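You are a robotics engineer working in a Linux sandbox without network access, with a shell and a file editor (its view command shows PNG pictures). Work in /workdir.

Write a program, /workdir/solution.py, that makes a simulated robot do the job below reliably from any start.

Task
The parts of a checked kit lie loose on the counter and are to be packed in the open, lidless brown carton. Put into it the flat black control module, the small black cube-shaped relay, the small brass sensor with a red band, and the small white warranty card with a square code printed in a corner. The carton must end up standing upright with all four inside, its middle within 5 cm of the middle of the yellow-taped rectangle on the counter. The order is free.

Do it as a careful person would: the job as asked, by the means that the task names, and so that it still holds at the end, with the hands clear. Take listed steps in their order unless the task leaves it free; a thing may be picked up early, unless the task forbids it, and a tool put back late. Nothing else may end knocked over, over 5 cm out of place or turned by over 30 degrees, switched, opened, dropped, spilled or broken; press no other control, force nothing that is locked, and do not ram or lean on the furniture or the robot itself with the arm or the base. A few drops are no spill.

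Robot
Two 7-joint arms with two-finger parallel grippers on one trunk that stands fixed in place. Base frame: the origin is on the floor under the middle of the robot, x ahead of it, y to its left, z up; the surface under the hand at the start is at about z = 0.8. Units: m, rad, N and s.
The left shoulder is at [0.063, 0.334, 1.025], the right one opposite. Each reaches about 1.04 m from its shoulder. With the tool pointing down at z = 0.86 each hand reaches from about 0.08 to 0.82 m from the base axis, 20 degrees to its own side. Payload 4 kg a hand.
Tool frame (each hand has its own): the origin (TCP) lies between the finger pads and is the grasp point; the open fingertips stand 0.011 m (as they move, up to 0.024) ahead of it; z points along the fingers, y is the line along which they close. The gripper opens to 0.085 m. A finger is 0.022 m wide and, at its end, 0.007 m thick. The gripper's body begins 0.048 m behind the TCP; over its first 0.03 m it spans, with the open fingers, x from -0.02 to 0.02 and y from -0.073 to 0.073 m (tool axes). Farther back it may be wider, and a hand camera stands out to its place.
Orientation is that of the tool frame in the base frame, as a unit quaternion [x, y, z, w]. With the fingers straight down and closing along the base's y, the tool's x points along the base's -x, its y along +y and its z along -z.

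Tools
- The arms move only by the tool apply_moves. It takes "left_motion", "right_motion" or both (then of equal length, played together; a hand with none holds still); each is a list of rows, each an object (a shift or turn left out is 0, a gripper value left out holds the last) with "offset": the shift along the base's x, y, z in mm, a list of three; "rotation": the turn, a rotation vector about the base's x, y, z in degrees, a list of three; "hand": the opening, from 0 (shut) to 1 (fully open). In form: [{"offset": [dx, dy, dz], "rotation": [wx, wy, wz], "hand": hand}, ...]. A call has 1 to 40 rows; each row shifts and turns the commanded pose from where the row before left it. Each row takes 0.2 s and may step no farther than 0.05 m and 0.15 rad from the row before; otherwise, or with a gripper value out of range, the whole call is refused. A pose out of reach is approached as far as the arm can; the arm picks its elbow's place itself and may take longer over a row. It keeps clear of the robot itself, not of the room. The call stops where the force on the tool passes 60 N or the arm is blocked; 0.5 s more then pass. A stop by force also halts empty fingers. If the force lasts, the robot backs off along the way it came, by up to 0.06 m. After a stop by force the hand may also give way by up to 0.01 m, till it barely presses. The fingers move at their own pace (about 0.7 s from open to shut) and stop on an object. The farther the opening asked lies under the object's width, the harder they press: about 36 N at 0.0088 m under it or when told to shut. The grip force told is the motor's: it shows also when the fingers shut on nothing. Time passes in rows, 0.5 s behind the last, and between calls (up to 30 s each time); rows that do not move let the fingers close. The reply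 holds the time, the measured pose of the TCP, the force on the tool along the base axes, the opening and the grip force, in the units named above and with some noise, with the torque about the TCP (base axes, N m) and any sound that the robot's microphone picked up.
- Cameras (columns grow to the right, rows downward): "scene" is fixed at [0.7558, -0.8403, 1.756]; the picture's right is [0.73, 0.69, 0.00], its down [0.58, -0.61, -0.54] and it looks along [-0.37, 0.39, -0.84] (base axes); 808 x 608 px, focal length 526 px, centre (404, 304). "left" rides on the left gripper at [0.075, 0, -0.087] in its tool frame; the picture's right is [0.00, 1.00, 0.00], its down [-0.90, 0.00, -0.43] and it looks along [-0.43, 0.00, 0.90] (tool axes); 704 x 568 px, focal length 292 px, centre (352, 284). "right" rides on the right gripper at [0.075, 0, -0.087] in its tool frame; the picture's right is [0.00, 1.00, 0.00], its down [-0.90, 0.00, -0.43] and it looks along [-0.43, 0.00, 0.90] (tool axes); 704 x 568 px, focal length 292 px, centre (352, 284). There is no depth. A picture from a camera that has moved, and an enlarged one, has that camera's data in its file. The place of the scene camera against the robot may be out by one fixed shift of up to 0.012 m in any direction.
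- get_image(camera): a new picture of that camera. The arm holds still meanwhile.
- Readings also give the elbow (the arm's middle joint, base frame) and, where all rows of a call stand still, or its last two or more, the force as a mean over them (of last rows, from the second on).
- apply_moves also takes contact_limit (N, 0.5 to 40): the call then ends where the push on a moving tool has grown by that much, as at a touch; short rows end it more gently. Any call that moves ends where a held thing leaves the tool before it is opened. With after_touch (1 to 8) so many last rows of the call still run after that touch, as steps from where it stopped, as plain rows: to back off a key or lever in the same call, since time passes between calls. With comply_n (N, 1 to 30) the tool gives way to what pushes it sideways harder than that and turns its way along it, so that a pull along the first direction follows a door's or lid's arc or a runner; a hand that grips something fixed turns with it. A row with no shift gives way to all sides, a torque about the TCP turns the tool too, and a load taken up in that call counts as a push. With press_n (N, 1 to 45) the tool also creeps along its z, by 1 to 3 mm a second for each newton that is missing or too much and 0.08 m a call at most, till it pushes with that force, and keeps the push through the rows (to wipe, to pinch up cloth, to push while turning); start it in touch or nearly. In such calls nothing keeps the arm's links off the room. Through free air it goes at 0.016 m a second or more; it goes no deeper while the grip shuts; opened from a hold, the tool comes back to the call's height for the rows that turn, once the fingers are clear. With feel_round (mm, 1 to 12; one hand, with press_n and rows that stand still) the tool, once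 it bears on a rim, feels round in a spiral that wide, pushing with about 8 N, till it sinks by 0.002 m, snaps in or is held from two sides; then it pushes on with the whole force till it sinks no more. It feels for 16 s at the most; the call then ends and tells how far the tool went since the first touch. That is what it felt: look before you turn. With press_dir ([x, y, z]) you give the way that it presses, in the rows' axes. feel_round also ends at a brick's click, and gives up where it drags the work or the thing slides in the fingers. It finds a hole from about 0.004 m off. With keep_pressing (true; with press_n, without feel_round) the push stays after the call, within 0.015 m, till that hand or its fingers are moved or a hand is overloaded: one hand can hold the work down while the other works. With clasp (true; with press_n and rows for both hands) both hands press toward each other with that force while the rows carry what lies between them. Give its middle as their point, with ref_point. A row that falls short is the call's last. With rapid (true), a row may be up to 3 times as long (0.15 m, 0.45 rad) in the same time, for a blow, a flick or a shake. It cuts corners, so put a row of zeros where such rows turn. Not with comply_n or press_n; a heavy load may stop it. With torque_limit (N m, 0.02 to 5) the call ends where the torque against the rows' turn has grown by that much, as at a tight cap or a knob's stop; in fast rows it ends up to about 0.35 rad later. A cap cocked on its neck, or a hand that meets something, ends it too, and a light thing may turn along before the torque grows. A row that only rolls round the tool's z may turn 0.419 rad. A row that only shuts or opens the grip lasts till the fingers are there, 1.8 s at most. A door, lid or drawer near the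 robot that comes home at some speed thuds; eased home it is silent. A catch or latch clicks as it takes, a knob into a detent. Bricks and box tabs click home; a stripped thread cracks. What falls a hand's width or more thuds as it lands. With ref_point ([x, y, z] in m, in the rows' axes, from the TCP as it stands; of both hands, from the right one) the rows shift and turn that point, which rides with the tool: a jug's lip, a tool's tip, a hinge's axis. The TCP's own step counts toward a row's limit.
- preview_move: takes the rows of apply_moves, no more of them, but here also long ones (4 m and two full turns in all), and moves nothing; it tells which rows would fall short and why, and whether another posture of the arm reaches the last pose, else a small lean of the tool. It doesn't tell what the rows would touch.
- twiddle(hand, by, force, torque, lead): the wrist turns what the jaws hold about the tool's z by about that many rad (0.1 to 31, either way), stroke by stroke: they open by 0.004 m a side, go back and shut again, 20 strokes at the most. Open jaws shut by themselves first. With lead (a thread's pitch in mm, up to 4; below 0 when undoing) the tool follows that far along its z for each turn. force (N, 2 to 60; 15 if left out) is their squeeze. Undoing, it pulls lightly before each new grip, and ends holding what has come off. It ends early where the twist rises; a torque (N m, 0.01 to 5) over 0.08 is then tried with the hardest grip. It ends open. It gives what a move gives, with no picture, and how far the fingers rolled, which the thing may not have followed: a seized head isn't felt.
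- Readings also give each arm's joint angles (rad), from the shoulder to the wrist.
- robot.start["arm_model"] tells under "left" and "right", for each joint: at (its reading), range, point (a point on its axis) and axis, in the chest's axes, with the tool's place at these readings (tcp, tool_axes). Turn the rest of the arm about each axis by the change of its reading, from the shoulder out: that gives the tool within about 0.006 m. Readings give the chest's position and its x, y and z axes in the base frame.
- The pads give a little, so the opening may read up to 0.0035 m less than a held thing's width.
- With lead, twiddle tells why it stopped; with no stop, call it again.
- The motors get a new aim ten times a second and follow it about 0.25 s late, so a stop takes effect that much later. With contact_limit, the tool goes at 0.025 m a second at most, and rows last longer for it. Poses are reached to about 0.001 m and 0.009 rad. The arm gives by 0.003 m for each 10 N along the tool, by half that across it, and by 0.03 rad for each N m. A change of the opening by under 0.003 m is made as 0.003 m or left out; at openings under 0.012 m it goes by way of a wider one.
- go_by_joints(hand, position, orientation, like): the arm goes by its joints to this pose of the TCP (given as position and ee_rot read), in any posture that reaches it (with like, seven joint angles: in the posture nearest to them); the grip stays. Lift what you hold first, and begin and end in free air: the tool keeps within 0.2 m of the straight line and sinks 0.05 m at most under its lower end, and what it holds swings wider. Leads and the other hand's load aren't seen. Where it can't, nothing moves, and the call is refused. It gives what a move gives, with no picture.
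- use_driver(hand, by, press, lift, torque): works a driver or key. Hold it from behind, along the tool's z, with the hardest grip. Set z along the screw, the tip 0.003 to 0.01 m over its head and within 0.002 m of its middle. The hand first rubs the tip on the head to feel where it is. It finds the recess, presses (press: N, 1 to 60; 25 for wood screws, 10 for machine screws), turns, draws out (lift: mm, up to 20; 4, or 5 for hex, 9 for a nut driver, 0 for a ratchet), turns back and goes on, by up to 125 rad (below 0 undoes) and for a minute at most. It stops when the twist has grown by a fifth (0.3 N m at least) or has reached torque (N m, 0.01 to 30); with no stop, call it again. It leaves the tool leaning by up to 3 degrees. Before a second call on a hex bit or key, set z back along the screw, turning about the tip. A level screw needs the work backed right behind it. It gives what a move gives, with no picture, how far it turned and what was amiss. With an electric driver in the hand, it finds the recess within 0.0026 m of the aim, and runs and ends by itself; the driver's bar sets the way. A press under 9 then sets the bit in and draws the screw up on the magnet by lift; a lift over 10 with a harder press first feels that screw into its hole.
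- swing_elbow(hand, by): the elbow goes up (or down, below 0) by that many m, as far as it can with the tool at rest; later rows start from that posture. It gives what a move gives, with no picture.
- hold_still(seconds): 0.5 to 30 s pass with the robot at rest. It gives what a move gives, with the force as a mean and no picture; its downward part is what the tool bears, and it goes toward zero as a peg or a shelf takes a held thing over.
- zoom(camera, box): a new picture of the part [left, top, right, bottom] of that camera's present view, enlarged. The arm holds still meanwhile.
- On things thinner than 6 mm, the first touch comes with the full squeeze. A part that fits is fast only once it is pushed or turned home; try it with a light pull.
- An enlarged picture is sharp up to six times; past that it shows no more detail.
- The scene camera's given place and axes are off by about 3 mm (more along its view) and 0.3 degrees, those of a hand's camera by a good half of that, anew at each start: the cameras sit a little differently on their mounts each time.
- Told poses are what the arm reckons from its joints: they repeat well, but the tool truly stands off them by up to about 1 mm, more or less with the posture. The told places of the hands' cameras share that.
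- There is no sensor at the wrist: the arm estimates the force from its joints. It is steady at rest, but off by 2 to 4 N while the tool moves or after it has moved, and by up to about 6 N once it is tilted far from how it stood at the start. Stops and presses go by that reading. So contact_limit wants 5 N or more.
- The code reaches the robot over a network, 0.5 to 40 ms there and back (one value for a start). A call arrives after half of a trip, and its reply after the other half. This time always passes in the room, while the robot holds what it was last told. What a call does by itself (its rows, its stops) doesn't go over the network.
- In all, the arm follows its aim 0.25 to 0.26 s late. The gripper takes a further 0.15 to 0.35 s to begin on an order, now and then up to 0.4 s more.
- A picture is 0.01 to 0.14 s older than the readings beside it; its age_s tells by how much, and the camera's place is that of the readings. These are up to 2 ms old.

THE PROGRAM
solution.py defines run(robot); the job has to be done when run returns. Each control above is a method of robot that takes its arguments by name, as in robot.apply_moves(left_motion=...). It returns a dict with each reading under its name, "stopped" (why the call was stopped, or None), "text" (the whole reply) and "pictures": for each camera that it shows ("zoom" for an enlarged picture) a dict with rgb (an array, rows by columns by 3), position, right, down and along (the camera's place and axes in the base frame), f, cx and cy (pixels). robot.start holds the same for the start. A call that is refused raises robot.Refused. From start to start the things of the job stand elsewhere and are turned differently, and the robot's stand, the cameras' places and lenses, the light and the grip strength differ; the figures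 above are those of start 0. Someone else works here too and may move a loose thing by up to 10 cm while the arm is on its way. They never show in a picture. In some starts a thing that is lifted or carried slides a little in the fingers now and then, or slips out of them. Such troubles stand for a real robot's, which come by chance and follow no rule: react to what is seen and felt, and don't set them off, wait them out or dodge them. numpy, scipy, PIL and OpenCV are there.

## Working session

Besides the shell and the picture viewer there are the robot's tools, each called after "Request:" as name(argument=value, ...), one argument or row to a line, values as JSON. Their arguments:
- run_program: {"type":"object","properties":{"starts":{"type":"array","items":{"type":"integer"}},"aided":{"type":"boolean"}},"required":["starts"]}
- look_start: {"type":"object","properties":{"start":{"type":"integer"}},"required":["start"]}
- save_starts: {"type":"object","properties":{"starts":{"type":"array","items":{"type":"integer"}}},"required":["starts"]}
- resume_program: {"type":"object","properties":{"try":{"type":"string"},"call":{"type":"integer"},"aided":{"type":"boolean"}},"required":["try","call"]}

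Start 0 reads:
time_s: 0.0
left_position: [0.5428, -0.0282, 1.0796]
left_ee_rot: [0.0, 1.0, -0.001, 0.001]
left_contact_force: [0.0, 0.0, 0.0]
left_torque: [0.0, 0.0, 0.0]
left_finger_gap: 0.0851
left_gripper_force: 0.0
left_joint angles: [0.604, 0.771, -0.105, 0.604, 0.075, 1.766, 2.477]
left_elbow: [0.3039, 0.1681, 1.327]
right_position: [0.3835, -0.495, 1.1084]
right_ee_rot: [0.001, 1.0, 0.0, -0.002]
right_contact_force: [0.0, 0.0, 0.0]
right_torque: [0.0, 0.0, 0.0]
right_finger_gap: 0.0851
right_gripper_force: 0.0
right_joint angles: [0.01, 0.122, 0.564, 1.545, -0.065, 1.497, -2.588]
right_elbow: [0.1141, -0.3359, 1.4421]
chest position: [-0.0, 0.0, 1.0248]
chest axes: [[1.0, -0.0002, 0.0], [0.0002, 1.0, 0.0], [0.0, 0.0, 1.0]]
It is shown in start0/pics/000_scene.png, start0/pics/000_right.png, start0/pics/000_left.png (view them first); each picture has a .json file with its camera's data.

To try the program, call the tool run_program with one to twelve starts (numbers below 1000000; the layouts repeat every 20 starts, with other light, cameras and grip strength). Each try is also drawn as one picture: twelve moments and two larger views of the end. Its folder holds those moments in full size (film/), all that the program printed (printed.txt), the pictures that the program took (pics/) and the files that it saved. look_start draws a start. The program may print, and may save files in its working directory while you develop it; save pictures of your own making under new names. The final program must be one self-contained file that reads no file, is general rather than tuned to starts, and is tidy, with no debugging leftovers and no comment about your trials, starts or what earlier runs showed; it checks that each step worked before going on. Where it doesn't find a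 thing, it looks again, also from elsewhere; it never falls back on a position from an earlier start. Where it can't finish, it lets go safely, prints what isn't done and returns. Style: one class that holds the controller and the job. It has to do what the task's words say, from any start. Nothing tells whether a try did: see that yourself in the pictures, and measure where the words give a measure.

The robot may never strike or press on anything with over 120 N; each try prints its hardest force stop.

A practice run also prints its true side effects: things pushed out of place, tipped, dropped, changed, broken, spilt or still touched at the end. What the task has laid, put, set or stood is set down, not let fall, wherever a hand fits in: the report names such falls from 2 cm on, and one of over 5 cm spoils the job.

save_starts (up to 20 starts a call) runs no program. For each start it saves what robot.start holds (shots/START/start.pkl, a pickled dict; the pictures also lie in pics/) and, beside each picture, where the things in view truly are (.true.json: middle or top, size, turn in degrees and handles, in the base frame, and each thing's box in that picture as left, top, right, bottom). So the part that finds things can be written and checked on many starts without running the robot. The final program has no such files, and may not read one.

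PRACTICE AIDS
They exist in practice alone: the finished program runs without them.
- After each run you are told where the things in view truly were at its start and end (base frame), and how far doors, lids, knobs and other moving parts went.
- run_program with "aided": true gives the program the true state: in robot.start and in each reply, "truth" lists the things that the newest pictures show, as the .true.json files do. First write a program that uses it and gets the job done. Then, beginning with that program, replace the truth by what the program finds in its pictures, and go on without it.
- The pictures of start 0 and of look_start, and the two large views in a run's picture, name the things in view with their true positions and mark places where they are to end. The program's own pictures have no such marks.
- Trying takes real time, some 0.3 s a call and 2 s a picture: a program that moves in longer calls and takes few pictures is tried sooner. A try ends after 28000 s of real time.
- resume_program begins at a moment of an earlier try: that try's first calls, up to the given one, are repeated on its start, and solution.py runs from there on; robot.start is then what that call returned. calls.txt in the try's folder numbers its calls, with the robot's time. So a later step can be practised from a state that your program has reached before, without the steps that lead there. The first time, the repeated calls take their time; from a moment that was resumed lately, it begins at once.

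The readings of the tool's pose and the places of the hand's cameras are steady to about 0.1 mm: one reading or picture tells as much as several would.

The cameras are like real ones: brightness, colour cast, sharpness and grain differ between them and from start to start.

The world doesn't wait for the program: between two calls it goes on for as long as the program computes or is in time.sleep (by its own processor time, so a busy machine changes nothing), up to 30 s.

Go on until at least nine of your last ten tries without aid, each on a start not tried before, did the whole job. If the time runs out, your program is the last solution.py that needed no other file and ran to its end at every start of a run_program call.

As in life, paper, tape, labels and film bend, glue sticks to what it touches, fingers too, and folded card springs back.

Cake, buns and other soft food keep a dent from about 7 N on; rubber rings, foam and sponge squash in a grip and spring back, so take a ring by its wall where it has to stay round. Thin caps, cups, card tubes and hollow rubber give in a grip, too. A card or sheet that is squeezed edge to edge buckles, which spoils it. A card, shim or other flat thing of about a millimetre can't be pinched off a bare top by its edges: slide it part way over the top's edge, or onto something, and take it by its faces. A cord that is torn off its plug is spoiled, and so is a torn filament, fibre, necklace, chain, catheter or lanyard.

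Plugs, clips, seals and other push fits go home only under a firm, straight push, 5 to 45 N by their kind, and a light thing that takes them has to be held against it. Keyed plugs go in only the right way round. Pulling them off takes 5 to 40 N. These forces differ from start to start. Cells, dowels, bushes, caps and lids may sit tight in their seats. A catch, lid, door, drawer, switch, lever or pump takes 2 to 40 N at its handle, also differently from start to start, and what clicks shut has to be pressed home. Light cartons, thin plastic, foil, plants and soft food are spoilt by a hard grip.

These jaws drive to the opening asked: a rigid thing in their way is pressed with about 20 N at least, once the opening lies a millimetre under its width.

```bash
cd /workdir; ls -laR . | head -50; cat start0/pics/*.json; nproc; free -g; python3 -c "import cv2, scipy, numpy; print(cv2.__version__, scipy.__version__, numpy.__version__)"; pip list 2>/dev/null
```

```text
.:
total 16
drwxr-xr-x  4 agent agent 4096 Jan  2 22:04 .
drwxr-xr-x 22 root  root  4096 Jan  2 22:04 ..
drwxr-xr-x  2 agent agent 4096 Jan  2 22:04 pics
drwxr-xr-x  3 agent agent 4096 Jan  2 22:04 start0

./pics:
total 8
drwxr-xr-x 2 agent agent 4096 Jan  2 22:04 .
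drwxr-xr-x 4 agent agent 4096 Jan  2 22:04 ..

./start0:
total 12
drwxr-xr-x 3 agent agent 4096 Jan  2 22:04 .
drwxr-xr-x 4 agent agent 4096 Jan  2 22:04 ..
drwxr-xr-x 2 agent agent 4096 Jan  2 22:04 pics

./start0/pics:
total 1928
drwxr-xr-x 2 agent agent   4096 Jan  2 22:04 .
drwxr-xr-x 3 agent agent   4096 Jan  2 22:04 ..
-rw-r--r-- 1 agent agent    193 Jan  1  1970 000_left.json
-rw-r--r-- 1 agent agent 547778 Jan  1  1970 000_left.png
-rw-r--r-- 1 agent agent    193 Jan  1  1970 000_right.json
-rw-r--r-- 1 agent agent 604415 Jan  1  1970 000_right.png
-rw-r--r-- 1 agent agent    197 Jan  1  1970 000_scene.json
-rw-r--r-- 1 agent agent 795819 Jan  1  1970 000_scene.png
{"position": [0.467, -0.0288, 1.1671], "right": [0.0012, 1.0, 0.0007], "down": [0.9024, -0.0014, 0.431], "along": [0.431, 0.0002, -0.9024], "f": 291.5, "cx": 352.0, "cy": 284.0, "age_s": 0.085}{"position": [0.309, -0.4932, 1.1967], "right": [0.0029, 1.0, 0.003], "down": [0.9043, -0.004, 0.4271], "along": [0.4271, 0.0014, -0.9043], "f": 291.5, "cx": 352.0, "cy": 284.0, "age_s": 0.106}{"position": [0.7558, -0.8403, 1.756], "right": [0.7284, 0.6851, 0.0], "down": [0.5774, -0.6138, -0.5384], "along": [-0.3689, 0.3922, -0.8427], "f": 526.0, "cx": 404.0, "cy": 304.0, "age_s": 0.104}2
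               total        used        free      shared  buff/cache   available
Mem:               3           0           3           0           0           3
Swap:              0           0           0
4.12.0 1.16.1 2.3.5
```

View /workdir/start0/pics/000_scene.png

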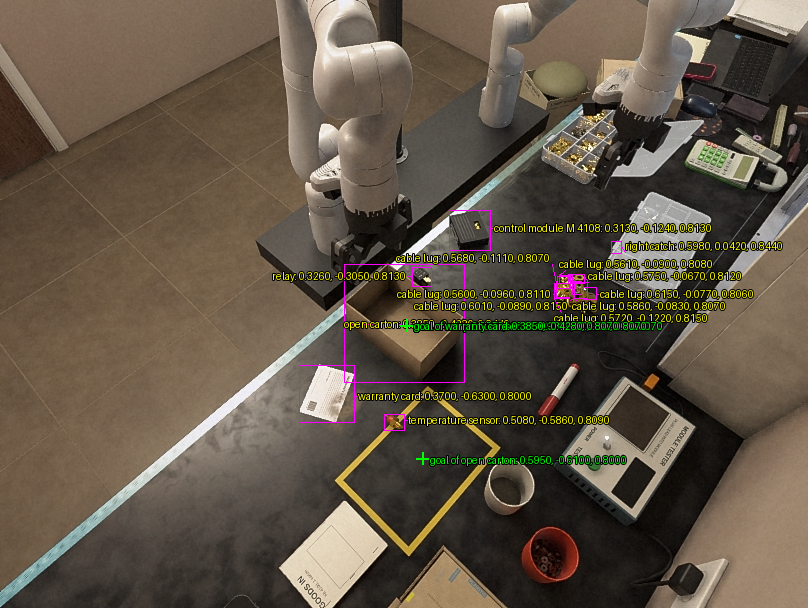

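View /workdir/start0/pics/000_left.png

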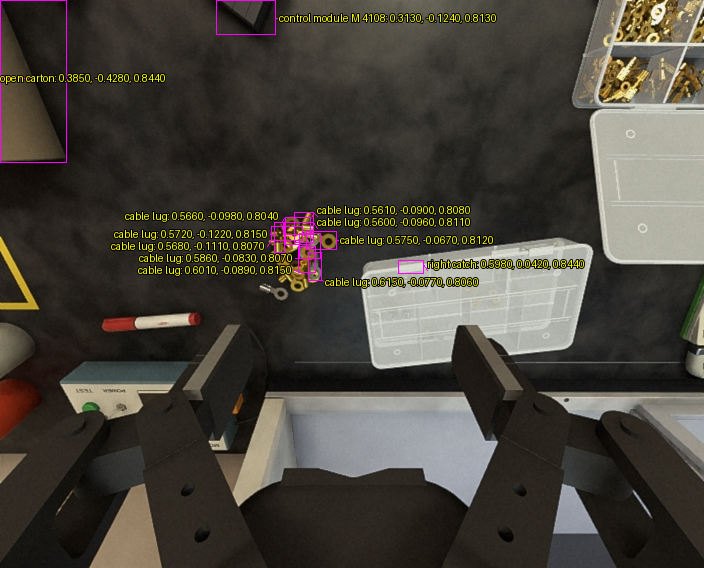

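View /workdir/start0/pics/000_right.png

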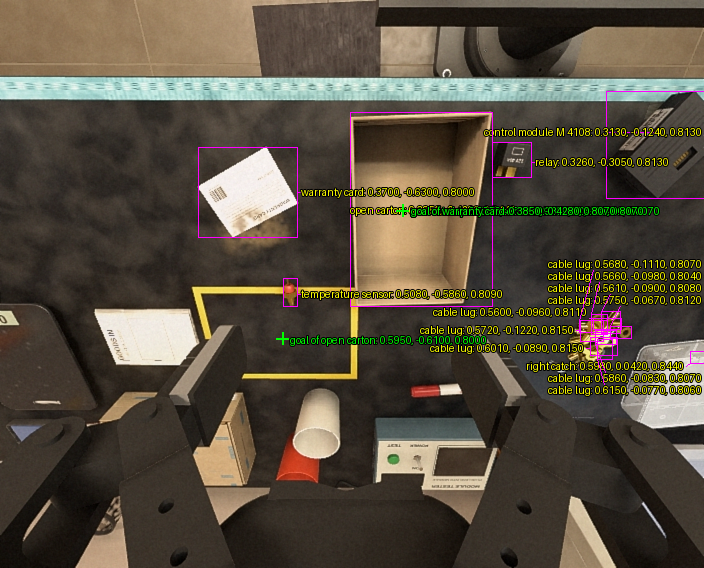

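Request:
save_starts(
  starts=[0,1,2,3,4,5,6,7,8,9,10,11,12,13,14,15,16,17,18,19],
)

```text
shots/0: start.pkl, pics/000_scene.true.json, pics/000_right.true.json, pics/000_left.true.json
shots/1: start.pkl, pics/000_scene.true.json, pics/000_right.true.json, pics/000_left.true.json
shots/2: start.pkl, pics/000_scene.true.json, pics/000_right.true.json, pics/000_left.true.json
shots/3: start.pkl, pics/000_scene.true.json, pics/000_right.true.json, pics/000_left.true.json
shots/4: start.pkl, pics/000_scene.true.json, pics/000_right.true.json, pics/000_left.true.json
shots/5: start.pkl, pics/000_scene.true.json, pics/000_right.true.json, pics/000_left.true.json
shots/6: start.pkl, pics/000_scene.true.json, pics/000_right.true.json, pics/000_left.true.json
shots/7: start.pkl, pics/000_scene.true.json, pics/000_right.true.json, pics/000_left.true.json
shots/8: start.pkl, pics/000_scene.true.json, pics/000_right.true.json, pics/000_left.true.json
shots/9: start.pkl, pics/000_scene.true.json, pics/000_right.true.json, pics/000_left.true.json
shots/10: start.pkl, pics/000_scene.true.json, pics/000_right.true.json, pics/000_left.true.json
shots/11: start.pkl, pics/000_scene.true.json, pics/000_right.true.json, pics/000_left.true.json
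shots/12: start.pkl, pics/000_scene.true.json, pics/000_right.true.json, pics/000_left.true.json
shots/13: start.pkl, pics/000_scene.true.json, pics/000_right.true.json, pics/000_left.true.json
shots/14: start.pkl, pics/000_scene.true.json, pics/000_right.true.json, pics/000_left.true.json
shots/15: start.pkl, pics/000_scene.true.json, pics/000_right.true.json, pics/000_left.true.json
shots/16: start.pkl, pics/000_scene.true.json, pics/000_right.true.json, pics/000_left.true.json
shots/17: start.pkl, pics/000_scene.true.json, pics/000_right.true.json, pics/000_left.true.json
shots/18: start.pkl, pics/000_scene.true.json, pics/000_right.true.json, pics/000_left.true.json
shots/19: start.pkl, pics/000_scene.true.json, pics/000_right.true.json, pics/000_left.true.json
```

```bash
cd /workdir; ls -R shots/0; cat shots/0/pics/000_scene.true.json; echo; python3 -c "
import pickle
d=pickle.load(open('shots/0/start.pkl','rb'))
for k,v in d.items():
    if k=='pictures':
        for c,p in v.items(): print(c,{a:(b if a!='rgb' else b.shape) for a,b in p.items()})
    else: print(k,':',v)
"
```

```text
shots/0:
pics
start.pkl

shots/0/pics:
000_left.json
000_left.png
000_left.true.json
000_right.json
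000_right.png
000_right.true.json
000_scene.json
000_scene.png
000_scene.true.json
{"time_s": 0.0, "things": [{"name": "control module M 4108", "centre": [0.313, -0.124, 0.813], "size": [0.088, 0.07, 0.026], "yaw": -33.0, "tilt": 0, "foot_top_z": [0.8, 0.826], "box": [449, 210, 490, 250]}, {"name": "open carton", "centre": [0.385, -0.428, 0.844], "size": [0.2, 0.13, 0.088], "yaw": -178.0, "tilt": 0, "foot_top_z": [0.8, 0.888], "box": [344, 264, 464, 382]}, {"name": "relay", "centre": [0.326, -0.305, 0.813], "size": [0.028, 0.037, 0.026], "yaw": -95.0, "tilt": 0, "foot_top_z": [0.8, 0.826], "box": [412, 267, 431, 286]}, {"name": "temperature sensor", "centre": [0.508, -0.586, 0.809], "size": [0.021, 0.044, 0.018], "yaw": 94.0, "tilt": 0, "foot_top_z": [0.8, 0.818], "box": [384, 414, 404, 430]}, {"name": "warranty card", "centre": [0.37, -0.63, 0.8], "corners": [[0.427, -0.66, 0.8], [0.38, -0.566, 0.8], [0.313, -0.6, 0.8], [0.36, -0.694, 0.8]], "top_z": 0.8, "own_corners": [[0.313, -0.6, 0.8], [0.36, -0.694, 0.8], [0.427, -0.66, 0.8], [0.38, -0.566, 0.8]], "lies_open": 1.0, "box": [299, 365, 354, 422]}, {"name": "packing area", "top": [0.595, -0.61, 0.8], "size": [0.25, 0.18], "yaw": -90.0}, {"name": "right catch", "centre": [0.598, 0.042, 0.844], "handles": [[0.594, 0.041, 0.848]], "moves": "turns", "axis": [0.14, -0.99, 0.0], "pivot": [0.598, 0.042, 0.834], "now": 0.0, "shut_open": [0.0, 110.0], "box": [611, 241, 621, 253]}, {"name": "cable lug", "centre": [0.575, -0.067, 0.812], "size": [0.039, 0.017, 0.008], "yaw": 69.0, "tilt": 9, "foot_top_z": [0.806, 0.818], "box": [568, 274, 584, 283]}, {"name": "cable lug", "centre": [0.56, -0.096, 0.811], "size": [0.039, 0.017, 0.008], "yaw": -95.0, "tilt": 55, "foot_top_z": [0.801, 0.82], "box": [557, 276, 570, 288]}, {"name": "cable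 lug", "centre": [0.561, -0.09, 0.808], "size": [0.039, 0.017, 0.008], "yaw": -27.0, "tilt": 25, "foot_top_z": [0.797, 0.818], "box": [559, 275, 572, 288]}, {"name": "cable lug", "centre": [0.586, -0.083, 0.807], "size": [0.039, 0.017, 0.008], "yaw": -44.0, "tilt": 33, "foot_top_z": [0.796, 0.818], "box": [572, 281, 581, 294]}, {"name": "cable lug", "centre": [0.601, -0.089, 0.815], "size": [0.039, 0.017, 0.008], "yaw": 156.0, "tilt": 24, "foot_top_z": [0.803, 0.826], "box": [574, 282, 587, 298]}, {"name": "cable lug", "centre": [0.572, -0.122, 0.815], "size": [0.039, 0.017, 0.008], "yaw": 172.0, "tilt": 50, "foot_top_z": [0.803, 0.827], "box": [554, 283, 569, 298]}, {"name": "cable lug", "centre": [0.566, -0.098, 0.804], "size": [0.039, 0.017, 0.008], "yaw": -139.0, "tilt": 0, "foot_top_z": [0.8, 0.808]}, {"name": "cable lug", "centre": [0.615, -0.077, 0.806], "size": [0.039, 0.017, 0.008], "yaw": -7.0, "tilt": 12, "foot_top_z": [0.799, 0.814], "box": [583, 287, 596, 299]}, {"name": "cable lug", "centre": [0.568, -0.111, 0.807], "size": [0.039, 0.017, 0.008], "yaw": 96.0, "tilt": 28, "foot_top_z": [0.797, 0.818], "box": [556, 283, 569, 297]}]}
stopped : None
text : time_s: 0.0
left_position: [0.5428, -0.0282, 1.0796]
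left_ee_rot: [0.0, 1.0, -0.001, 0.001]
left_contact_force: [0.0, 0.0, 0.0]
left_torque: [0.0, 0.0, 0.0]
left_finger_gap: 0.0851
left_gripper_force: 0.0
left_joint angles: [0.604, 0.771, -0.105, 0.604, 0.075, 1.766, 2.477]
left_elbow: [0.3039, 0.1681, 1.327]
right_position: [0.3835, -0.495, 1.1084]
right_ee_rot: [0.001, 1.0, 0.0, -0.002]
right_contact_force: [0.0, 0.0, 0.0]
right_torque: [0.0, 0.0, 0.0]
right_finger_gap: 0.0851
right_gripper_force: 0.0
right_joint angles: [0.01, 0.122, 0.564, 1.545, -0.065, 1.497, -2.588]
right_elbow: [0.1141, -0.3359, 1.4421]
chest position: [-0.0, 0.0, 1.0248]
chest axes: [[1.0, -0.0002, 0.0], [0.0002, 1.0, 0.0], [0.0, 0.0, 1.0]]
time_s : 0.0
left_position : [0.5428, -0.0282, 1.0796]
left_ee_rot : [0.0, 1.0, -0.001, 0.001]
left_contact_force : [0.0, 0.0, 0.0]
left_torque : [0.0, 0.0, 0.0]
left_finger_gap : 0.0851
left_gripper_force : 0.0
left_joint angles : [0.604, 0.771, -0.105, 0.604, 0.075, 1.766, 2.477]
left_elbow : [0.3039, 0.1681, 1.327]
right_position : [0.3835, -0.495, 1.1084]
right_ee_rot : [0.001, 1.0, 0.0, -0.002]
right_contact_force : [0.0, 0.0, 0.0]
right_torque : [0.0, 0.0, 0.0]
right_finger_gap : 0.0851
right_gripper_force : 0.0
right_joint angles : [0.01, 0.122, 0.564, 1.545, -0.065, 1.497, -2.588]
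right_elbow : [0.1141, -0.3359, 1.4421]
chest position : [-0.0, 0.0, 1.0248]
chest axes : [[1.0, -0.0002, 0.0], [0.0002, 1.0, 0.0], [0.0, 0.0, 1.0]]
scene {'position': array([ 0.7558, -0.8403,  1.756 ]), 'right': array([0.7284, 0.6851, 0.    ]), 'down': array([ 0.5774, -0.6138, -0.5384]), 'along': array([-0.3689,  0.3922, -0.8427]), 'f': 526.0, 'cx': 404.0, 'cy': 304.0, 'age_s': 0.104, 'rgb': (608, 808, 3)}
right {'position': array([ 0.309 , -0.4932,  1.1967]), 'right': array([0.0029, 1.    , 0.003 ]), 'down': array([ 0.9043, -0.004 ,  0.4271]), 'along': array([ 0.4271,  0.0014, -0.9043]), 'f': 291.5, 'cx': 352.0, 'cy': 284.0, 'age_s': 0.106, 'rgb': (568, 704, 3)}
left {'position': array([ 0.467 , -0.0288,  1.1671]), 'right': array([1.2e-03, 1.0e+00, 7.0e-04]), 'down': array([ 0.9024, -0.0014,  0.431 ]), 'along': array([ 4.310e-01,  2.000e-04, -9.024e-01]), 'f': 291.5, 'cx': 352.0, 'cy': 284.0, 'age_s': 0.085, 'rgb': (568, 704, 3)}
arm_model : {'left': {'at': [0.60476, 0.77178, -0.10489, 0.60301, 0.07418, 1.76697, 2.47645], 'range': [[-3.05433, 3.05433], [-2.19911, 2.19911], [-3.05433, 3.05433], [0.03491, 2.53073], [-3.05433, 3.05433], [-2.04204, 2.04204], [-3.05433, 3.05433]], 'point': [[0.06, 0.33, -0.1284], [0.0631, 0.3344, 0.0], [0.1874, 0.2562, 0.1508], [0.3041, 0.1679, 0.302], [0.4609, 0.0368, 0.3435], [0.5425, -0.0275, 0.3643], [0.5426, -0.0278, 0.1969]], 'axis': [[0.0, 0.0, -1.0], [0.5685, 0.8227, 0.0], [0.5738, -0.3965, 0.7166], [0.6271, 0.7755, -0.073], [0.7714, -0.6052, 0.1968], [0.6173, 0.7867, -0.0002], [0.0014, -0.0014, -1.0]], 'slides': [False, False, False, False, False, False, False], 'tcp': [0.5428, -0.028, 0.0548], 'tool_axes': [[-1.0, 0.0002, -0.0014], [0.0002, 1.0, -0.0014], [0.0014, -0.0014, -1.0]]}, 'right': {'at': [0.00995, 0.12147, 0.56322, 1.54392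, -0.06405, 1.49784, -2.58885], 'range': [[-3.05433, 3.05433], [-2.19911, 2.19911], [-3.05433, 3.05433], [0.03491, 2.53073], [-3.05433, 3.05433], [-2.04204, 2.04204], [-3.05433, 3.05433]], 'point': [[0.06, -0.33, -0.1284], [0.0601, -0.3354, 0.0], [0.0856, -0.3415, 0.2088], [0.1144, -0.3358, 0.4172], [0.2944, -0.4399, 0.401], [0.3843, -0.4954, 0.393], [0.3839, -0.4951, 0.2256]], 'axis': [[0.0, 0.0, 1.0], [-0.01, 1.0, 0.0], [-0.1212, -0.0012, -0.9926], [0.5216, 0.8508, -0.0647], [-0.8475, 0.5253, 0.0758], [0.5268, 0.85, -0.0009], [0.003, -0.0008, 1.0]], 'slides': [False, False, False, False, False, False, False], 'tcp': [0.3834, -0.495, 0.0835], 'tool_axes': [[-1.0, 0.0021, 0.003], [0.0021, 1.0, 0.0008], [-0.003, 0.0008, -1.0]]}}
```

```bash
cd /workdir; python3 -c "
import pickle,json
for s in range(20):
    d=pickle.load(open(f'shots/{s}/start.pkl','rb'))
    print('==',s,'L',d['left_position'],'R',d['right_position'],'cam',d['pictures']['scene']['position'],d['pictures']['scene']['f'],d['pictures']['right']['f'],d['pictures']['scene']['rgb'].shape, d['chest position'])
    seen={}
    for c in ['scene','right','left']:
        for t in json.load(open(f'shots/{s}/pics/000_{c}.true.json'))['things']:
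            if t['name'] not in seen: seen[t['name']]=(t,c)
    for n,(t,c) in seen.items():
        if 'lug' in n: continue
        print('   ',n,t.get('centre',t.get('top')),t.get('size'),t.get('yaw'),t.get('tilt'),t.get('corners',''),'' if c=='scene' else c)
"
python3 -c "
from PIL import Image
for k in range(5):
    W=Image.new('RGB',(1616,1216))
    for i in range(4):
        W.paste(Image.open(f'/workdir/shots/{4*k+i}/pics/000_scene.png'),((i%2)*808,(i//2)*608))
    W.save(f'/tmp/m{k}.png')
"
```

```text
== 0 L [0.5428, -0.0282, 1.0796] R [0.3835, -0.495, 1.1084] cam [ 0.7558 -0.8403  1.756 ] 526.0 291.5 (608, 808, 3) [-0.0, 0.0, 1.0248]
    control module M 4108 [0.313, -0.124, 0.813] [0.088, 0.07, 0.026] -33.0 0  
    open carton [0.385, -0.428, 0.844] [0.2, 0.13, 0.088] -178.0 0  
    relay [0.326, -0.305, 0.813] [0.028, 0.037, 0.026] -95.0 0  
    temperature sensor [0.508, -0.586, 0.809] [0.021, 0.044, 0.018] 94.0 0  
    warranty card [0.37, -0.63, 0.8] None None None [[0.427, -0.66, 0.8], [0.38, -0.566, 0.8], [0.313, -0.6, 0.8], [0.36, -0.694, 0.8]] 
    packing area [0.595, -0.61, 0.8] [0.25, 0.18] -90.0 None  
    right catch [0.598, 0.042, 0.844] None None None  
== 1 L [0.4543, -0.0721, 1.1231] R [0.3712, -0.5097, 1.1361] cam [ 0.8071 -1.0083  1.5564] 571.1 291.5 (608, 808, 3) [-0.0, -0.0001, 1.0248]
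    control module M 4108 [0.344, -0.153, 0.813] [0.088, 0.07, 0.026] -170.0 0  
    open carton [0.524, -0.247, 0.844] [0.2, 0.13, 0.088] -84.0 0  
    relay [0.663, -0.337, 0.813] [0.028, 0.037, 0.026] -125.0 0  
    temperature sensor [0.722, -0.53, 0.809] [0.021, 0.044, 0.018] -20.0 0  
    warranty card [0.42, -0.58, 0.8] None None None [[0.477, -0.61, 0.8], [0.43, -0.516, 0.8], [0.363, -0.55, 0.8], [0.41, -0.644, 0.8]] 
    packing area [0.645, -0.56, 0.8] [0.25, 0.18] -90.0 None  
== 2 L [0.4589, -0.0301, 1.1806] R [0.3403, -0.4236, 1.1946] cam [-0.2068 -0.7306  1.631 ] 835.2 291.5 (608, 808, 3) [-0.0001, 0.0, 1.0248]
    control module M 4108 [0.291, -0.395, 0.813] [0.088, 0.07, 0.026] -168.0 0  
    open carton [0.472, -0.413, 0.844] [0.2, 0.13, 0.088] 166.0 0  
    relay [0.434, -0.194, 0.813] [0.028, 0.037, 0.026] -148.0 0  
    temperature sensor [0.485, -0.549, 0.809] [0.021, 0.044, 0.018] 103.0 0  
    warranty card [0.37, -0.63, 0.8] None None None [[0.427, -0.66, 0.8], [0.38, -0.566, 0.8], [0.313, -0.6, 0.8], [0.36, -0.694, 0.8]] 
    packing area [0.595, -0.61, 0.8] [0.25, 0.18] -90.0 None  
    right catch [0.598, 0.042, 0.844] None None None  
== 3 L [0.5402, -0.0587, 1.0787] R [0.3087, -0.4472, 1.1584] cam [ 0.5132 -1.1131  1.5885] 658.7 291.5 (608, 808, 3) [-0.0001, 0.0002, 1.0247]
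    control module M 4108 [0.428, -0.027, 0.813] [0.088, 0.07, 0.026] -124.0 0  
    open carton [0.45, -0.34, 0.844] [0.2, 0.13, 0.088] 92.0 0  
    relay [0.682, -0.347, 0.813] [0.028, 0.037, 0.026] -3.0 0  
    temperature sensor [0.607, -0.218, 0.809] [0.021, 0.044, 0.018] -111.0 0  
    warranty card [0.47, -0.63, 0.8] None None None [[0.527, -0.66, 0.8], [0.48, -0.566, 0.8], [0.413, -0.6, 0.8], [0.46, -0.694, 0.8]] 
    packing area [0.695, -0.61, 0.8] [0.25, 0.18] -90.0 None  
    right catch [0.698, 0.042, 0.844] None None None  
== 4 L [0.4597, -0.0183, 1.1442] R [0.3541, -0.4123, 1.1969] cam [ 0.8097 -0.8526  1.743 ] 528.8 291.5 (608, 808, 3) [-0.0, 0.0, 1.0247]
    control module M 4108 [0.341, -0.153, 0.813] [0.088, 0.07, 0.026] 75.0 0  
    open carton [0.557, -0.375, 0.844] [0.2, 0.13, 0.088] -15.0 0  
    relay [0.639, -0.178, 0.813] [0.028, 0.037, 0.026] 170.0 0  
    temperature sensor [0.655, -0.588, 0.809] [0.021, 0.044, 0.018] -61.0 0  
    warranty card [0.42, -0.63, 0.8] None None None [[0.477, -0.66, 0.8], [0.43, -0.566, 0.8], [0.363, -0.6, 0.8], [0.41, -0.694, 0.8]] 
    packing area [0.645, -0.61, 0.8] [0.25, 0.18] -90.0 None  
    right catch [0.648, 0.042, 0.844] None None None  
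== 5 L [0.4598, -0.0179, 1.1503] R [0.3356, -0.4724, 1.1282] cam [ 0.1866 -1.0088  1.5953] 835.2 291.5 (608, 808, 3) [-0.0, -0.0001, 1.0246]
    control module M 4108 [0.557, -0.177, 0.813] [0.088, 0.07, 0.026] 160.0 0  
    open carton [0.544, -0.367, 0.844] [0.2, 0.13, 0.088] -93.0 0  
    relay [0.699, -0.458, 0.813] [0.028, 0.037, 0.026] -109.0 0  
    temperature sensor [0.733, -0.533, 0.809] [0.021, 0.044, 0.018] 106.0 0  
    warranty card [0.47, -0.63, 0.8] None None None [[0.527, -0.66, 0.8], [0.48, -0.566, 0.8], [0.413, -0.6, 0.8], [0.46, -0.694, 0.8]] 
    packing area [0.695, -0.61, 0.8] [0.25, 0.18] -90.0 None  
    right catch [0.698, 0.042, 0.844] None None None  
== 6 L [0.3712, -0.0611, 1.1763] R [0.3211, -0.4383, 1.1636] cam [-0.0233 -0.8499  1.6871] 785.9 291.5 (608, 808, 3) [-0.0002, -0.0, 1.0249]
    control module M 4108 [0.416, -0.157, 0.813] [0.088, 0.07, 0.026] -23.0 0  
    open carton [0.336, -0.406, 0.844] [0.2, 0.13, 0.088] -99.0 0  
    relay [0.527, -0.187, 0.813] [0.028, 0.037, 0.026] -124.0 0  
    temperature sensor [0.604, -0.373, 0.809] [0.021, 0.044, 0.018] -46.0 0  
    warranty card [0.37, -0.63, 0.8] None None None [[0.427, -0.66, 0.8], [0.38, -0.566, 0.8], [0.313, -0.6, 0.8], [0.36, -0.694, 0.8]] 
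    packing area [0.595, -0.61, 0.8] [0.25, 0.18] -90.0 None  
    right catch [0.598, 0.042, 0.844] None None None  
== 7 L [0.4604, -0.01, 1.1798] R [0.3878, -0.512, 1.161] cam [-0.0298 -1.0524  1.4866] 790.8 291.5 (608, 808, 3) [0.0002, -0.0001, 1.0249]
    control module M 4108 [0.327, -0.106, 0.813] [0.088, 0.07, 0.026] 148.0 0  
    open carton [0.402, -0.383, 0.844] [0.2, 0.13, 0.088] 177.0 0  
    relay [0.477, -0.139, 0.813] [0.028, 0.037, 0.026] 94.0 0  
    temperature sensor [0.641, -0.42, 0.809] [0.021, 0.044, 0.018] 33.0 0  
    warranty card [0.37, -0.63, 0.8] None None None [[0.427, -0.66, 0.8], [0.38, -0.566, 0.8], [0.313, -0.6, 0.8], [0.36, -0.694, 0.8]] 
    packing area [0.595, -0.61, 0.8] [0.25, 0.18] -90.0 None  
    right catch [0.598, 0.042, 0.844] None None None  
    left catch [0.577, 0.191, 0.844] None None None  
== 8 L [0.4594, -0.0037, 1.1862] R [0.3604, -0.4071, 1.197] cam [ 0.7833 -0.9045  1.7006] 531.6 291.5 (608, 808, 3) [-0.0, 0.0002, 1.0246]
    control module M 4108 [0.478, 0.037, 0.813] [0.088, 0.07, 0.026] -69.0 0  
    open carton [0.516, -0.314, 0.844] [0.2, 0.13, 0.088] 1.0 0  
    relay [0.555, -0.068, 0.813] [0.028, 0.037, 0.026] 20.0 0  
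    temperature sensor [0.744, -0.228, 0.809] [0.021, 0.044, 0.018] -172.0 0  
    warranty card [0.47, -0.58, 0.8] None None None [[0.527, -0.61, 0.8], [0.48, -0.516, 0.8], [0.413, -0.55, 0.8], [0.46, -0.644, 0.8]] 
    packing area [0.695, -0.56, 0.8] [0.25, 0.18] -90.0 None  
    right catch [0.698, 0.092, 0.844] None None None  
== 9 L [0.542, -0.0388, 1.0789] R [0.4019, -0.4276, 1.1595] cam [-0.1112 -0.8891  1.5835] 835.2 291.5 (608, 808, 3) [0.0, 0.0, 1.0249]
    control module M 4108 [0.36, -0.073, 0.813] [0.088, 0.07, 0.026] -160.0 0  
    open carton [0.389, -0.481, 0.844] [0.2, 0.13, 0.088] 87.0 0  
    relay [0.516, -0.239, 0.813] [0.028, 0.037, 0.026] -63.0 0  
    temperature sensor [0.729, -0.522, 0.809] [0.021, 0.044, 0.018] 169.0 0  
    warranty card [0.37, -0.68, 0.8] None None None [[0.427, -0.71, 0.8], [0.38, -0.616, 0.8], [0.313, -0.65, 0.8], [0.36, -0.744, 0.8]] 
    packing area [0.595, -0.66, 0.8] [0.25, 0.18] -90.0 None  
    right catch [0.598, -0.008, 0.844] None None None  
    organiser lid [0.662, 0.077, 0.845] None None None  
    left catch [0.577, 0.141, 0.844] None None None  
== 10 L [0.369, -0.0734, 1.1365] R [0.3136, -0.4441, 1.1794] cam [ 0.6995 -0.9753  1.6682] 540.9 291.5 (608, 808, 3) [0.0001, 0.0002, 1.0248]
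    control module M 4108 [0.329, -0.133, 0.813] [0.088, 0.07, 0.026] 139.0 0  
    open carton [0.348, -0.473, 0.844] [0.2, 0.13, 0.088] 16.0 0  
    relay [0.503, -0.491, 0.813] [0.028, 0.037, 0.026] 94.0 0  
    temperature sensor [0.423, -0.602, 0.809] [0.021, 0.044, 0.018] 50.0 0  
    warranty card [0.37, -0.63, 0.8] None None None [[0.427, -0.66, 0.8], [0.38, -0.566, 0.8], [0.313, -0.6, 0.8], [0.36, -0.694, 0.8]] 
    packing area [0.595, -0.61, 0.8] [0.25, 0.18] -90.0 None  
    right catch [0.598, 0.042, 0.844] None None None  
== 11 L [0.4586, -0.0312, 1.1636] R [0.3818, -0.4976, 1.1597] cam [ 0.772  -0.845   1.7749] 524.3 291.5 (608, 808, 3) [0.0, -0.0001, 1.0248]
    control module M 4108 [0.415, -0.08, 0.813] [0.088, 0.07, 0.026] 140.0 0  
    open carton [0.349, -0.353, 0.844] [0.2, 0.13, 0.088] 84.0 0  
    relay [0.584, -0.329, 0.813] [0.028, 0.037, 0.026] 179.0 0  
    temperature sensor [0.677, -0.49, 0.809] [0.021, 0.044, 0.018] 38.0 0  
    warranty card [0.42, -0.63, 0.8] None None None [[0.477, -0.66, 0.8], [0.43, -0.566, 0.8], [0.363, -0.6, 0.8], [0.41, -0.694, 0.8]] 
    packing area [0.645, -0.61, 0.8] [0.25, 0.18] -90.0 None  
    right catch [0.648, 0.042, 0.844] None None None  
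== 12 L [0.4586, -0.0334, 1.1723] R [0.3376, -0.426, 1.2032] cam [ 0.2551 -1.1519  2.0141] 835.2 291.5 (608, 808, 3) [-0.0002, 0.0001, 1.0251]
    control module M 4108 [0.482, -0.154, 0.813] [0.088, 0.07, 0.026] -43.0 0  
    open carton [0.389, -0.433, 0.844] [0.2, 0.13, 0.088] -175.0 0  
    relay [0.547, -0.264, 0.813] [0.028, 0.037, 0.026] 117.0 0  
    temperature sensor [0.64, -0.191, 0.809] [0.021, 0.044, 0.018] 75.0 0  
    warranty card [0.42, -0.63, 0.8] None None None [[0.477, -0.66, 0.8], [0.43, -0.566, 0.8], [0.363, -0.6, 0.8], [0.41, -0.694, 0.8]] 
    packing area [0.645, -0.61, 0.8] [0.25, 0.18] -90.0 None  
    right catch [0.648, 0.042, 0.844] None None None  
== 13 L [0.4593, -0.0183, 1.1473] R [0.2936, -0.4569, 1.2056] cam [-0.077  -0.7856  1.6799] 835.2 291.5 (608, 808, 3) [-0.0002, -0.0, 1.025]
    control module M 4108 [0.36, -0.108, 0.813] [0.088, 0.07, 0.026] -98.0 0  
    open carton [0.379, -0.447, 0.844] [0.2, 0.13, 0.088] 13.0 0  
    relay [0.533, -0.222, 0.813] [0.028, 0.037, 0.026] 180.0 0  
    temperature sensor [0.485, -0.615, 0.809] [0.021, 0.044, 0.018] -91.0 0  
    warranty card [0.37, -0.63, 0.8] None None None [[0.427, -0.66, 0.8], [0.38, -0.566, 0.8], [0.313, -0.6, 0.8], [0.36, -0.694, 0.8]] 
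    packing area [0.595, -0.61, 0.8] [0.25, 0.18] -90.0 None  
    right catch [0.598, 0.042, 0.844] None None None  
== 14 L [0.4592, -0.0221, 1.1469] R [0.3966, -0.5045, 1.128] cam [ 0.8091 -0.9371  1.7308] 520.1 291.5 (608, 808, 3) [0.0001, 0.0, 1.025]
    control module M 4108 [0.423, -0.067, 0.813] [0.088, 0.07, 0.026] -2.0 0  
    open carton [0.397, -0.403, 0.844] [0.2, 0.13, 0.088] 8.0 0  
    relay [0.629, -0.339, 0.813] [0.028, 0.037, 0.026] 70.0 0  
    temperature sensor [0.683, -0.642, 0.809] [0.021, 0.044, 0.018] -86.0 0  
    warranty card [0.42, -0.68, 0.8] None None None [[0.477, -0.71, 0.8], [0.43, -0.616, 0.8], [0.363, -0.65, 0.8], [0.41, -0.744, 0.8]] 
    packing area [0.645, -0.66, 0.8] [0.25, 0.18] -90.0 None  
    right catch [0.648, -0.008, 0.844] None None None  
    left catch [0.627, 0.141, 0.844] None None None  
    organiser lid [0.712, 0.077, 0.845] None None None  
== 15 L [0.5398, -0.0634, 1.0791] R [0.4201, -0.4655, 1.1193] cam [-0.3214 -0.8892  1.8498] 835.2 291.5 (608, 808, 3) [0.0001, -0.0, 1.0247]
    control module M 4108 [0.54, -0.08, 0.813] [0.088, 0.07, 0.026] 126.0 0  
    open carton [0.415, -0.354, 0.844] [0.2, 0.13, 0.088] 91.0 0  
    relay [0.47, -0.202, 0.813] [0.028, 0.037, 0.026] -45.0 0  
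    temperature sensor [0.758, -0.15, 0.809] [0.021, 0.044, 0.018] -108.0 0  
    warranty card [0.47, -0.58, 0.8] None None None [[0.527, -0.61, 0.8], [0.48, -0.516, 0.8], [0.413, -0.55, 0.8], [0.46, -0.644, 0.8]] 
    packing area [0.695, -0.56, 0.8] [0.25, 0.18] -90.0 None  
== 16 L [0.4531, -0.0765, 1.1004] R [0.4156, -0.4461, 1.131] cam [-0.1123 -0.9074  1.5536] 835.2 291.5 (608, 808, 3) [0.0001, 0.0001, 1.0248]
    control module M 4108 [0.336, -0.221, 0.813] [0.088, 0.07, 0.026] 47.0 0  
    open carton [0.356, -0.466, 0.844] [0.2, 0.13, 0.088] -165.0 0  
    relay [0.615, -0.232, 0.813] [0.028, 0.037, 0.026] 147.0 0  
    temperature sensor [0.39, -0.339, 0.809] [0.021, 0.044, 0.018] 170.0 0  
    warranty card [0.37, -0.63, 0.8] None None None [[0.427, -0.66, 0.8], [0.38, -0.566, 0.8], [0.313, -0.6, 0.8], [0.36, -0.694, 0.8]] 
    packing area [0.595, -0.61, 0.8] [0.25, 0.18] -90.0 None  
    right catch [0.598, 0.042, 0.844] None None None  
== 17 L [0.3702, -0.0673, 1.1782] R [0.3149, -0.4424, 1.1956] cam [ 0.6724 -1.0538  1.6482] 532.9 291.5 (608, 808, 3) [-0.0, 0.0002, 1.0247]
    control module M 4108 [0.409, -0.137, 0.813] [0.088, 0.07, 0.026] 138.0 0  
    open carton [0.364, -0.44, 0.844] [0.2, 0.13, 0.088] -103.0 0  
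    relay [0.644, -0.507, 0.813] [0.028, 0.037, 0.026] -98.0 0  
    temperature sensor [0.547, -0.547, 0.809] [0.021, 0.044, 0.018] -117.0 0  
    warranty card [0.37, -0.68, 0.8] None None None [[0.427, -0.71, 0.8], [0.38, -0.616, 0.8], [0.313, -0.65, 0.8], [0.36, -0.744, 0.8]] 
    packing area [0.595, -0.66, 0.8] [0.25, 0.18] -90.0 None  
    right catch [0.598, -0.008, 0.844] None None None  
== 18 L [0.5419, -0.0359, 1.0787] R [0.4029, -0.4804, 1.1189] cam [ 0.1694 -1.1213  1.4924] 809.1 291.5 (608, 808, 3) [0.0001, 0.0001, 1.0249]
    control module M 4108 [0.38, -0.211, 0.813] [0.088, 0.07, 0.026] 90.0 0  
    open carton [0.384, -0.448, 0.844] [0.2, 0.13, 0.088] -180.0 0  
    relay [0.679, -0.235, 0.813] [0.028, 0.037, 0.026] -174.0 0  
    temperature sensor [0.525, -0.445, 0.809] [0.021, 0.044, 0.018] -20.0 0  
    warranty card [0.42, -0.63, 0.8] None None None [[0.477, -0.66, 0.8], [0.43, -0.566, 0.8], [0.363, -0.6, 0.8], [0.41, -0.694, 0.8]] 
    packing area [0.645, -0.61, 0.8] [0.25, 0.18] -90.0 None  
    right catch [0.648, 0.042, 0.844] None None None  
== 19 L [0.4519, -0.0859, 1.0794] R [0.3626, -0.4044, 1.1663] cam [ 0.0385 -1.3922  1.6809] 835.2 291.5 (608, 808, 3) [0.0001, -0.0, 1.0248]
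    control module M 4108 [0.585, -0.054, 0.813] [0.088, 0.07, 0.026] -79.0 0  
    open carton [0.508, -0.389, 0.844] [0.2, 0.13, 0.088] 88.0 0  
    relay [0.554, -0.561, 0.813] [0.028, 0.037, 0.026] -63.0 0  
    temperature sensor [0.759, -0.592, 0.809] [0.021, 0.044, 0.018] 108.0 0  
    warranty card [0.47, -0.68, 0.8] None None None [[0.527, -0.71, 0.8], [0.48, -0.616, 0.8], [0.413, -0.65, 0.8], [0.46, -0.744, 0.8]] 
    packing area [0.695, -0.66, 0.8] [0.25, 0.18] -90.0 None  
    right catch [0.698, -0.008, 0.844] None None None  
```

View /tmp/m0.png

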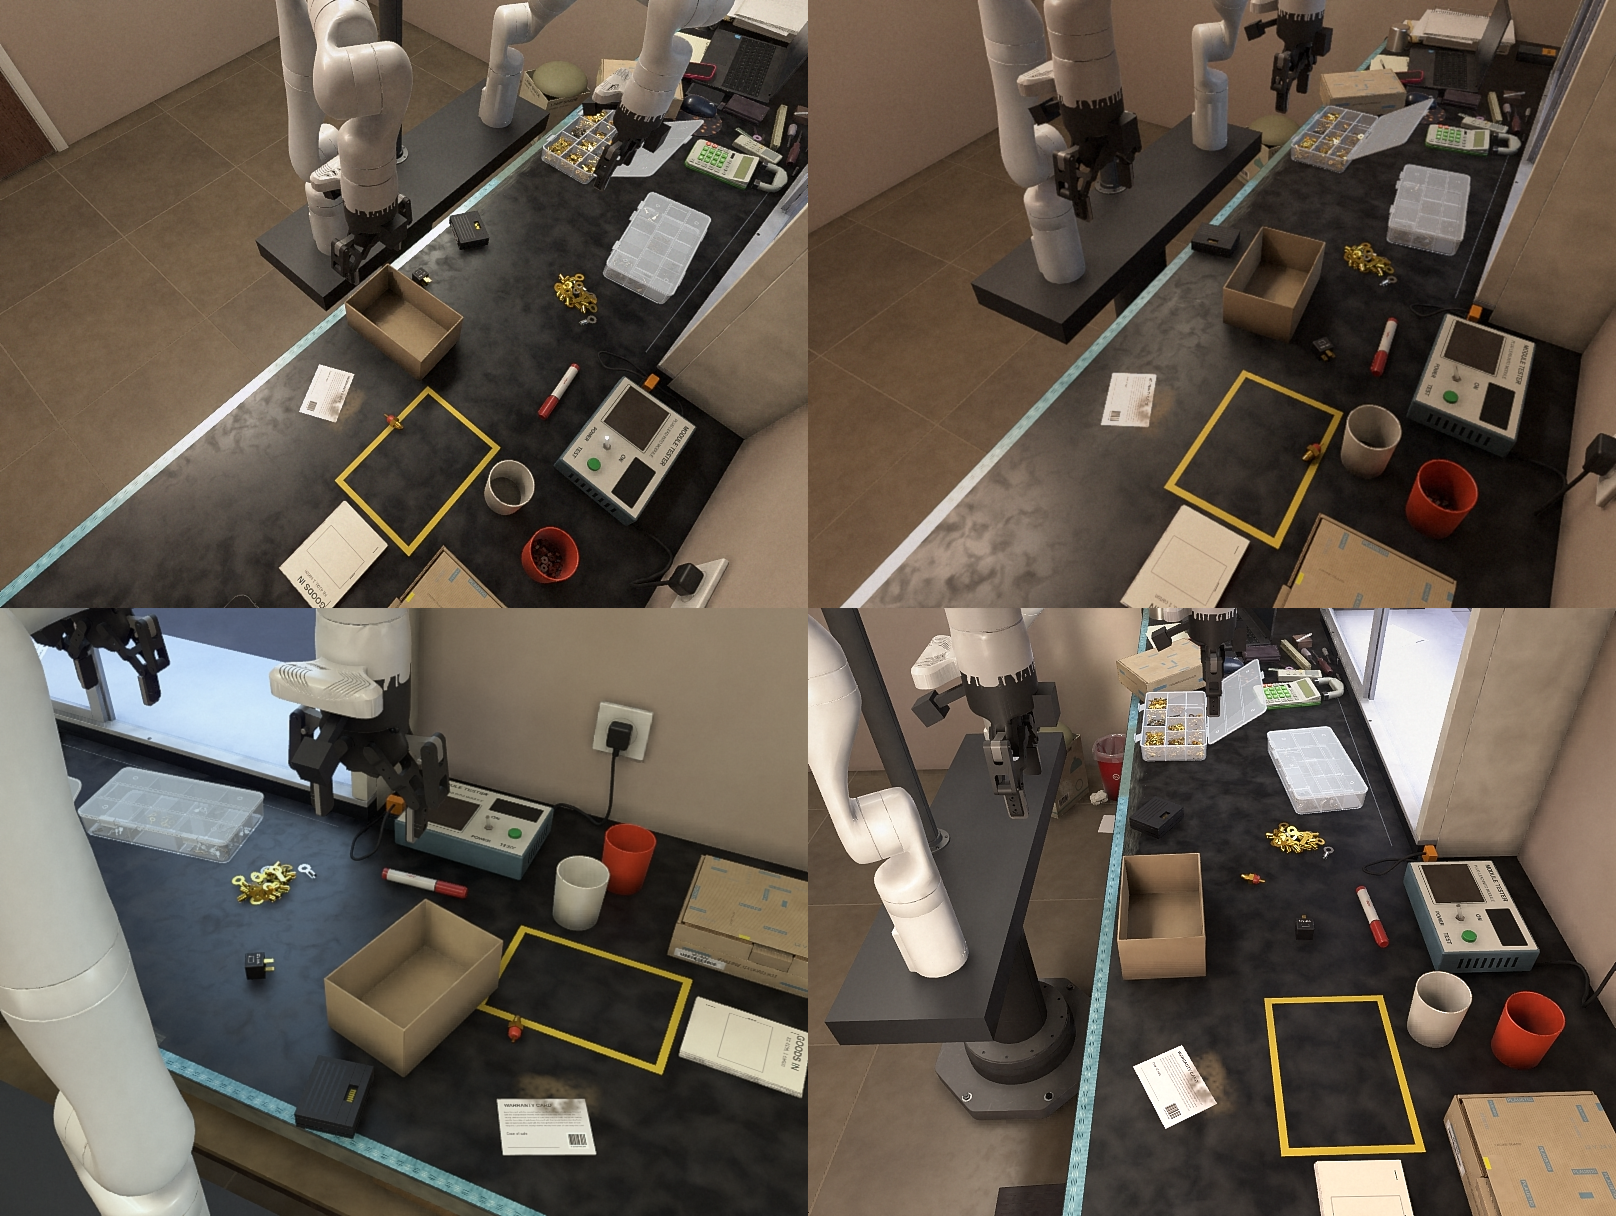

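```bash
cd /workdir; python3 -c "
from PIL import Image
W=Image.new('RGB',(404*4,304*4))
for i in range(16):
    W.paste(Image.open(f'/workdir/shots/{4+i}/pics/000_scene.png').resize((404,304),Image.LANCZOS),((i%4)*404,(i//4)*304))
W.save('/tmp/m1.png')
W=Image.new('RGB',(704*2,450*3))
for i,s in enumerate([1,2,5,10,13,19]):
    W.paste(Image.open(f'/workdir/shots/{s}/pics/000_right.png').crop((0,0,704,450)),((i%2)*704,(i//2)*450))
W.save('/tmp/m2.png')
"
```

```text
(no output)
```

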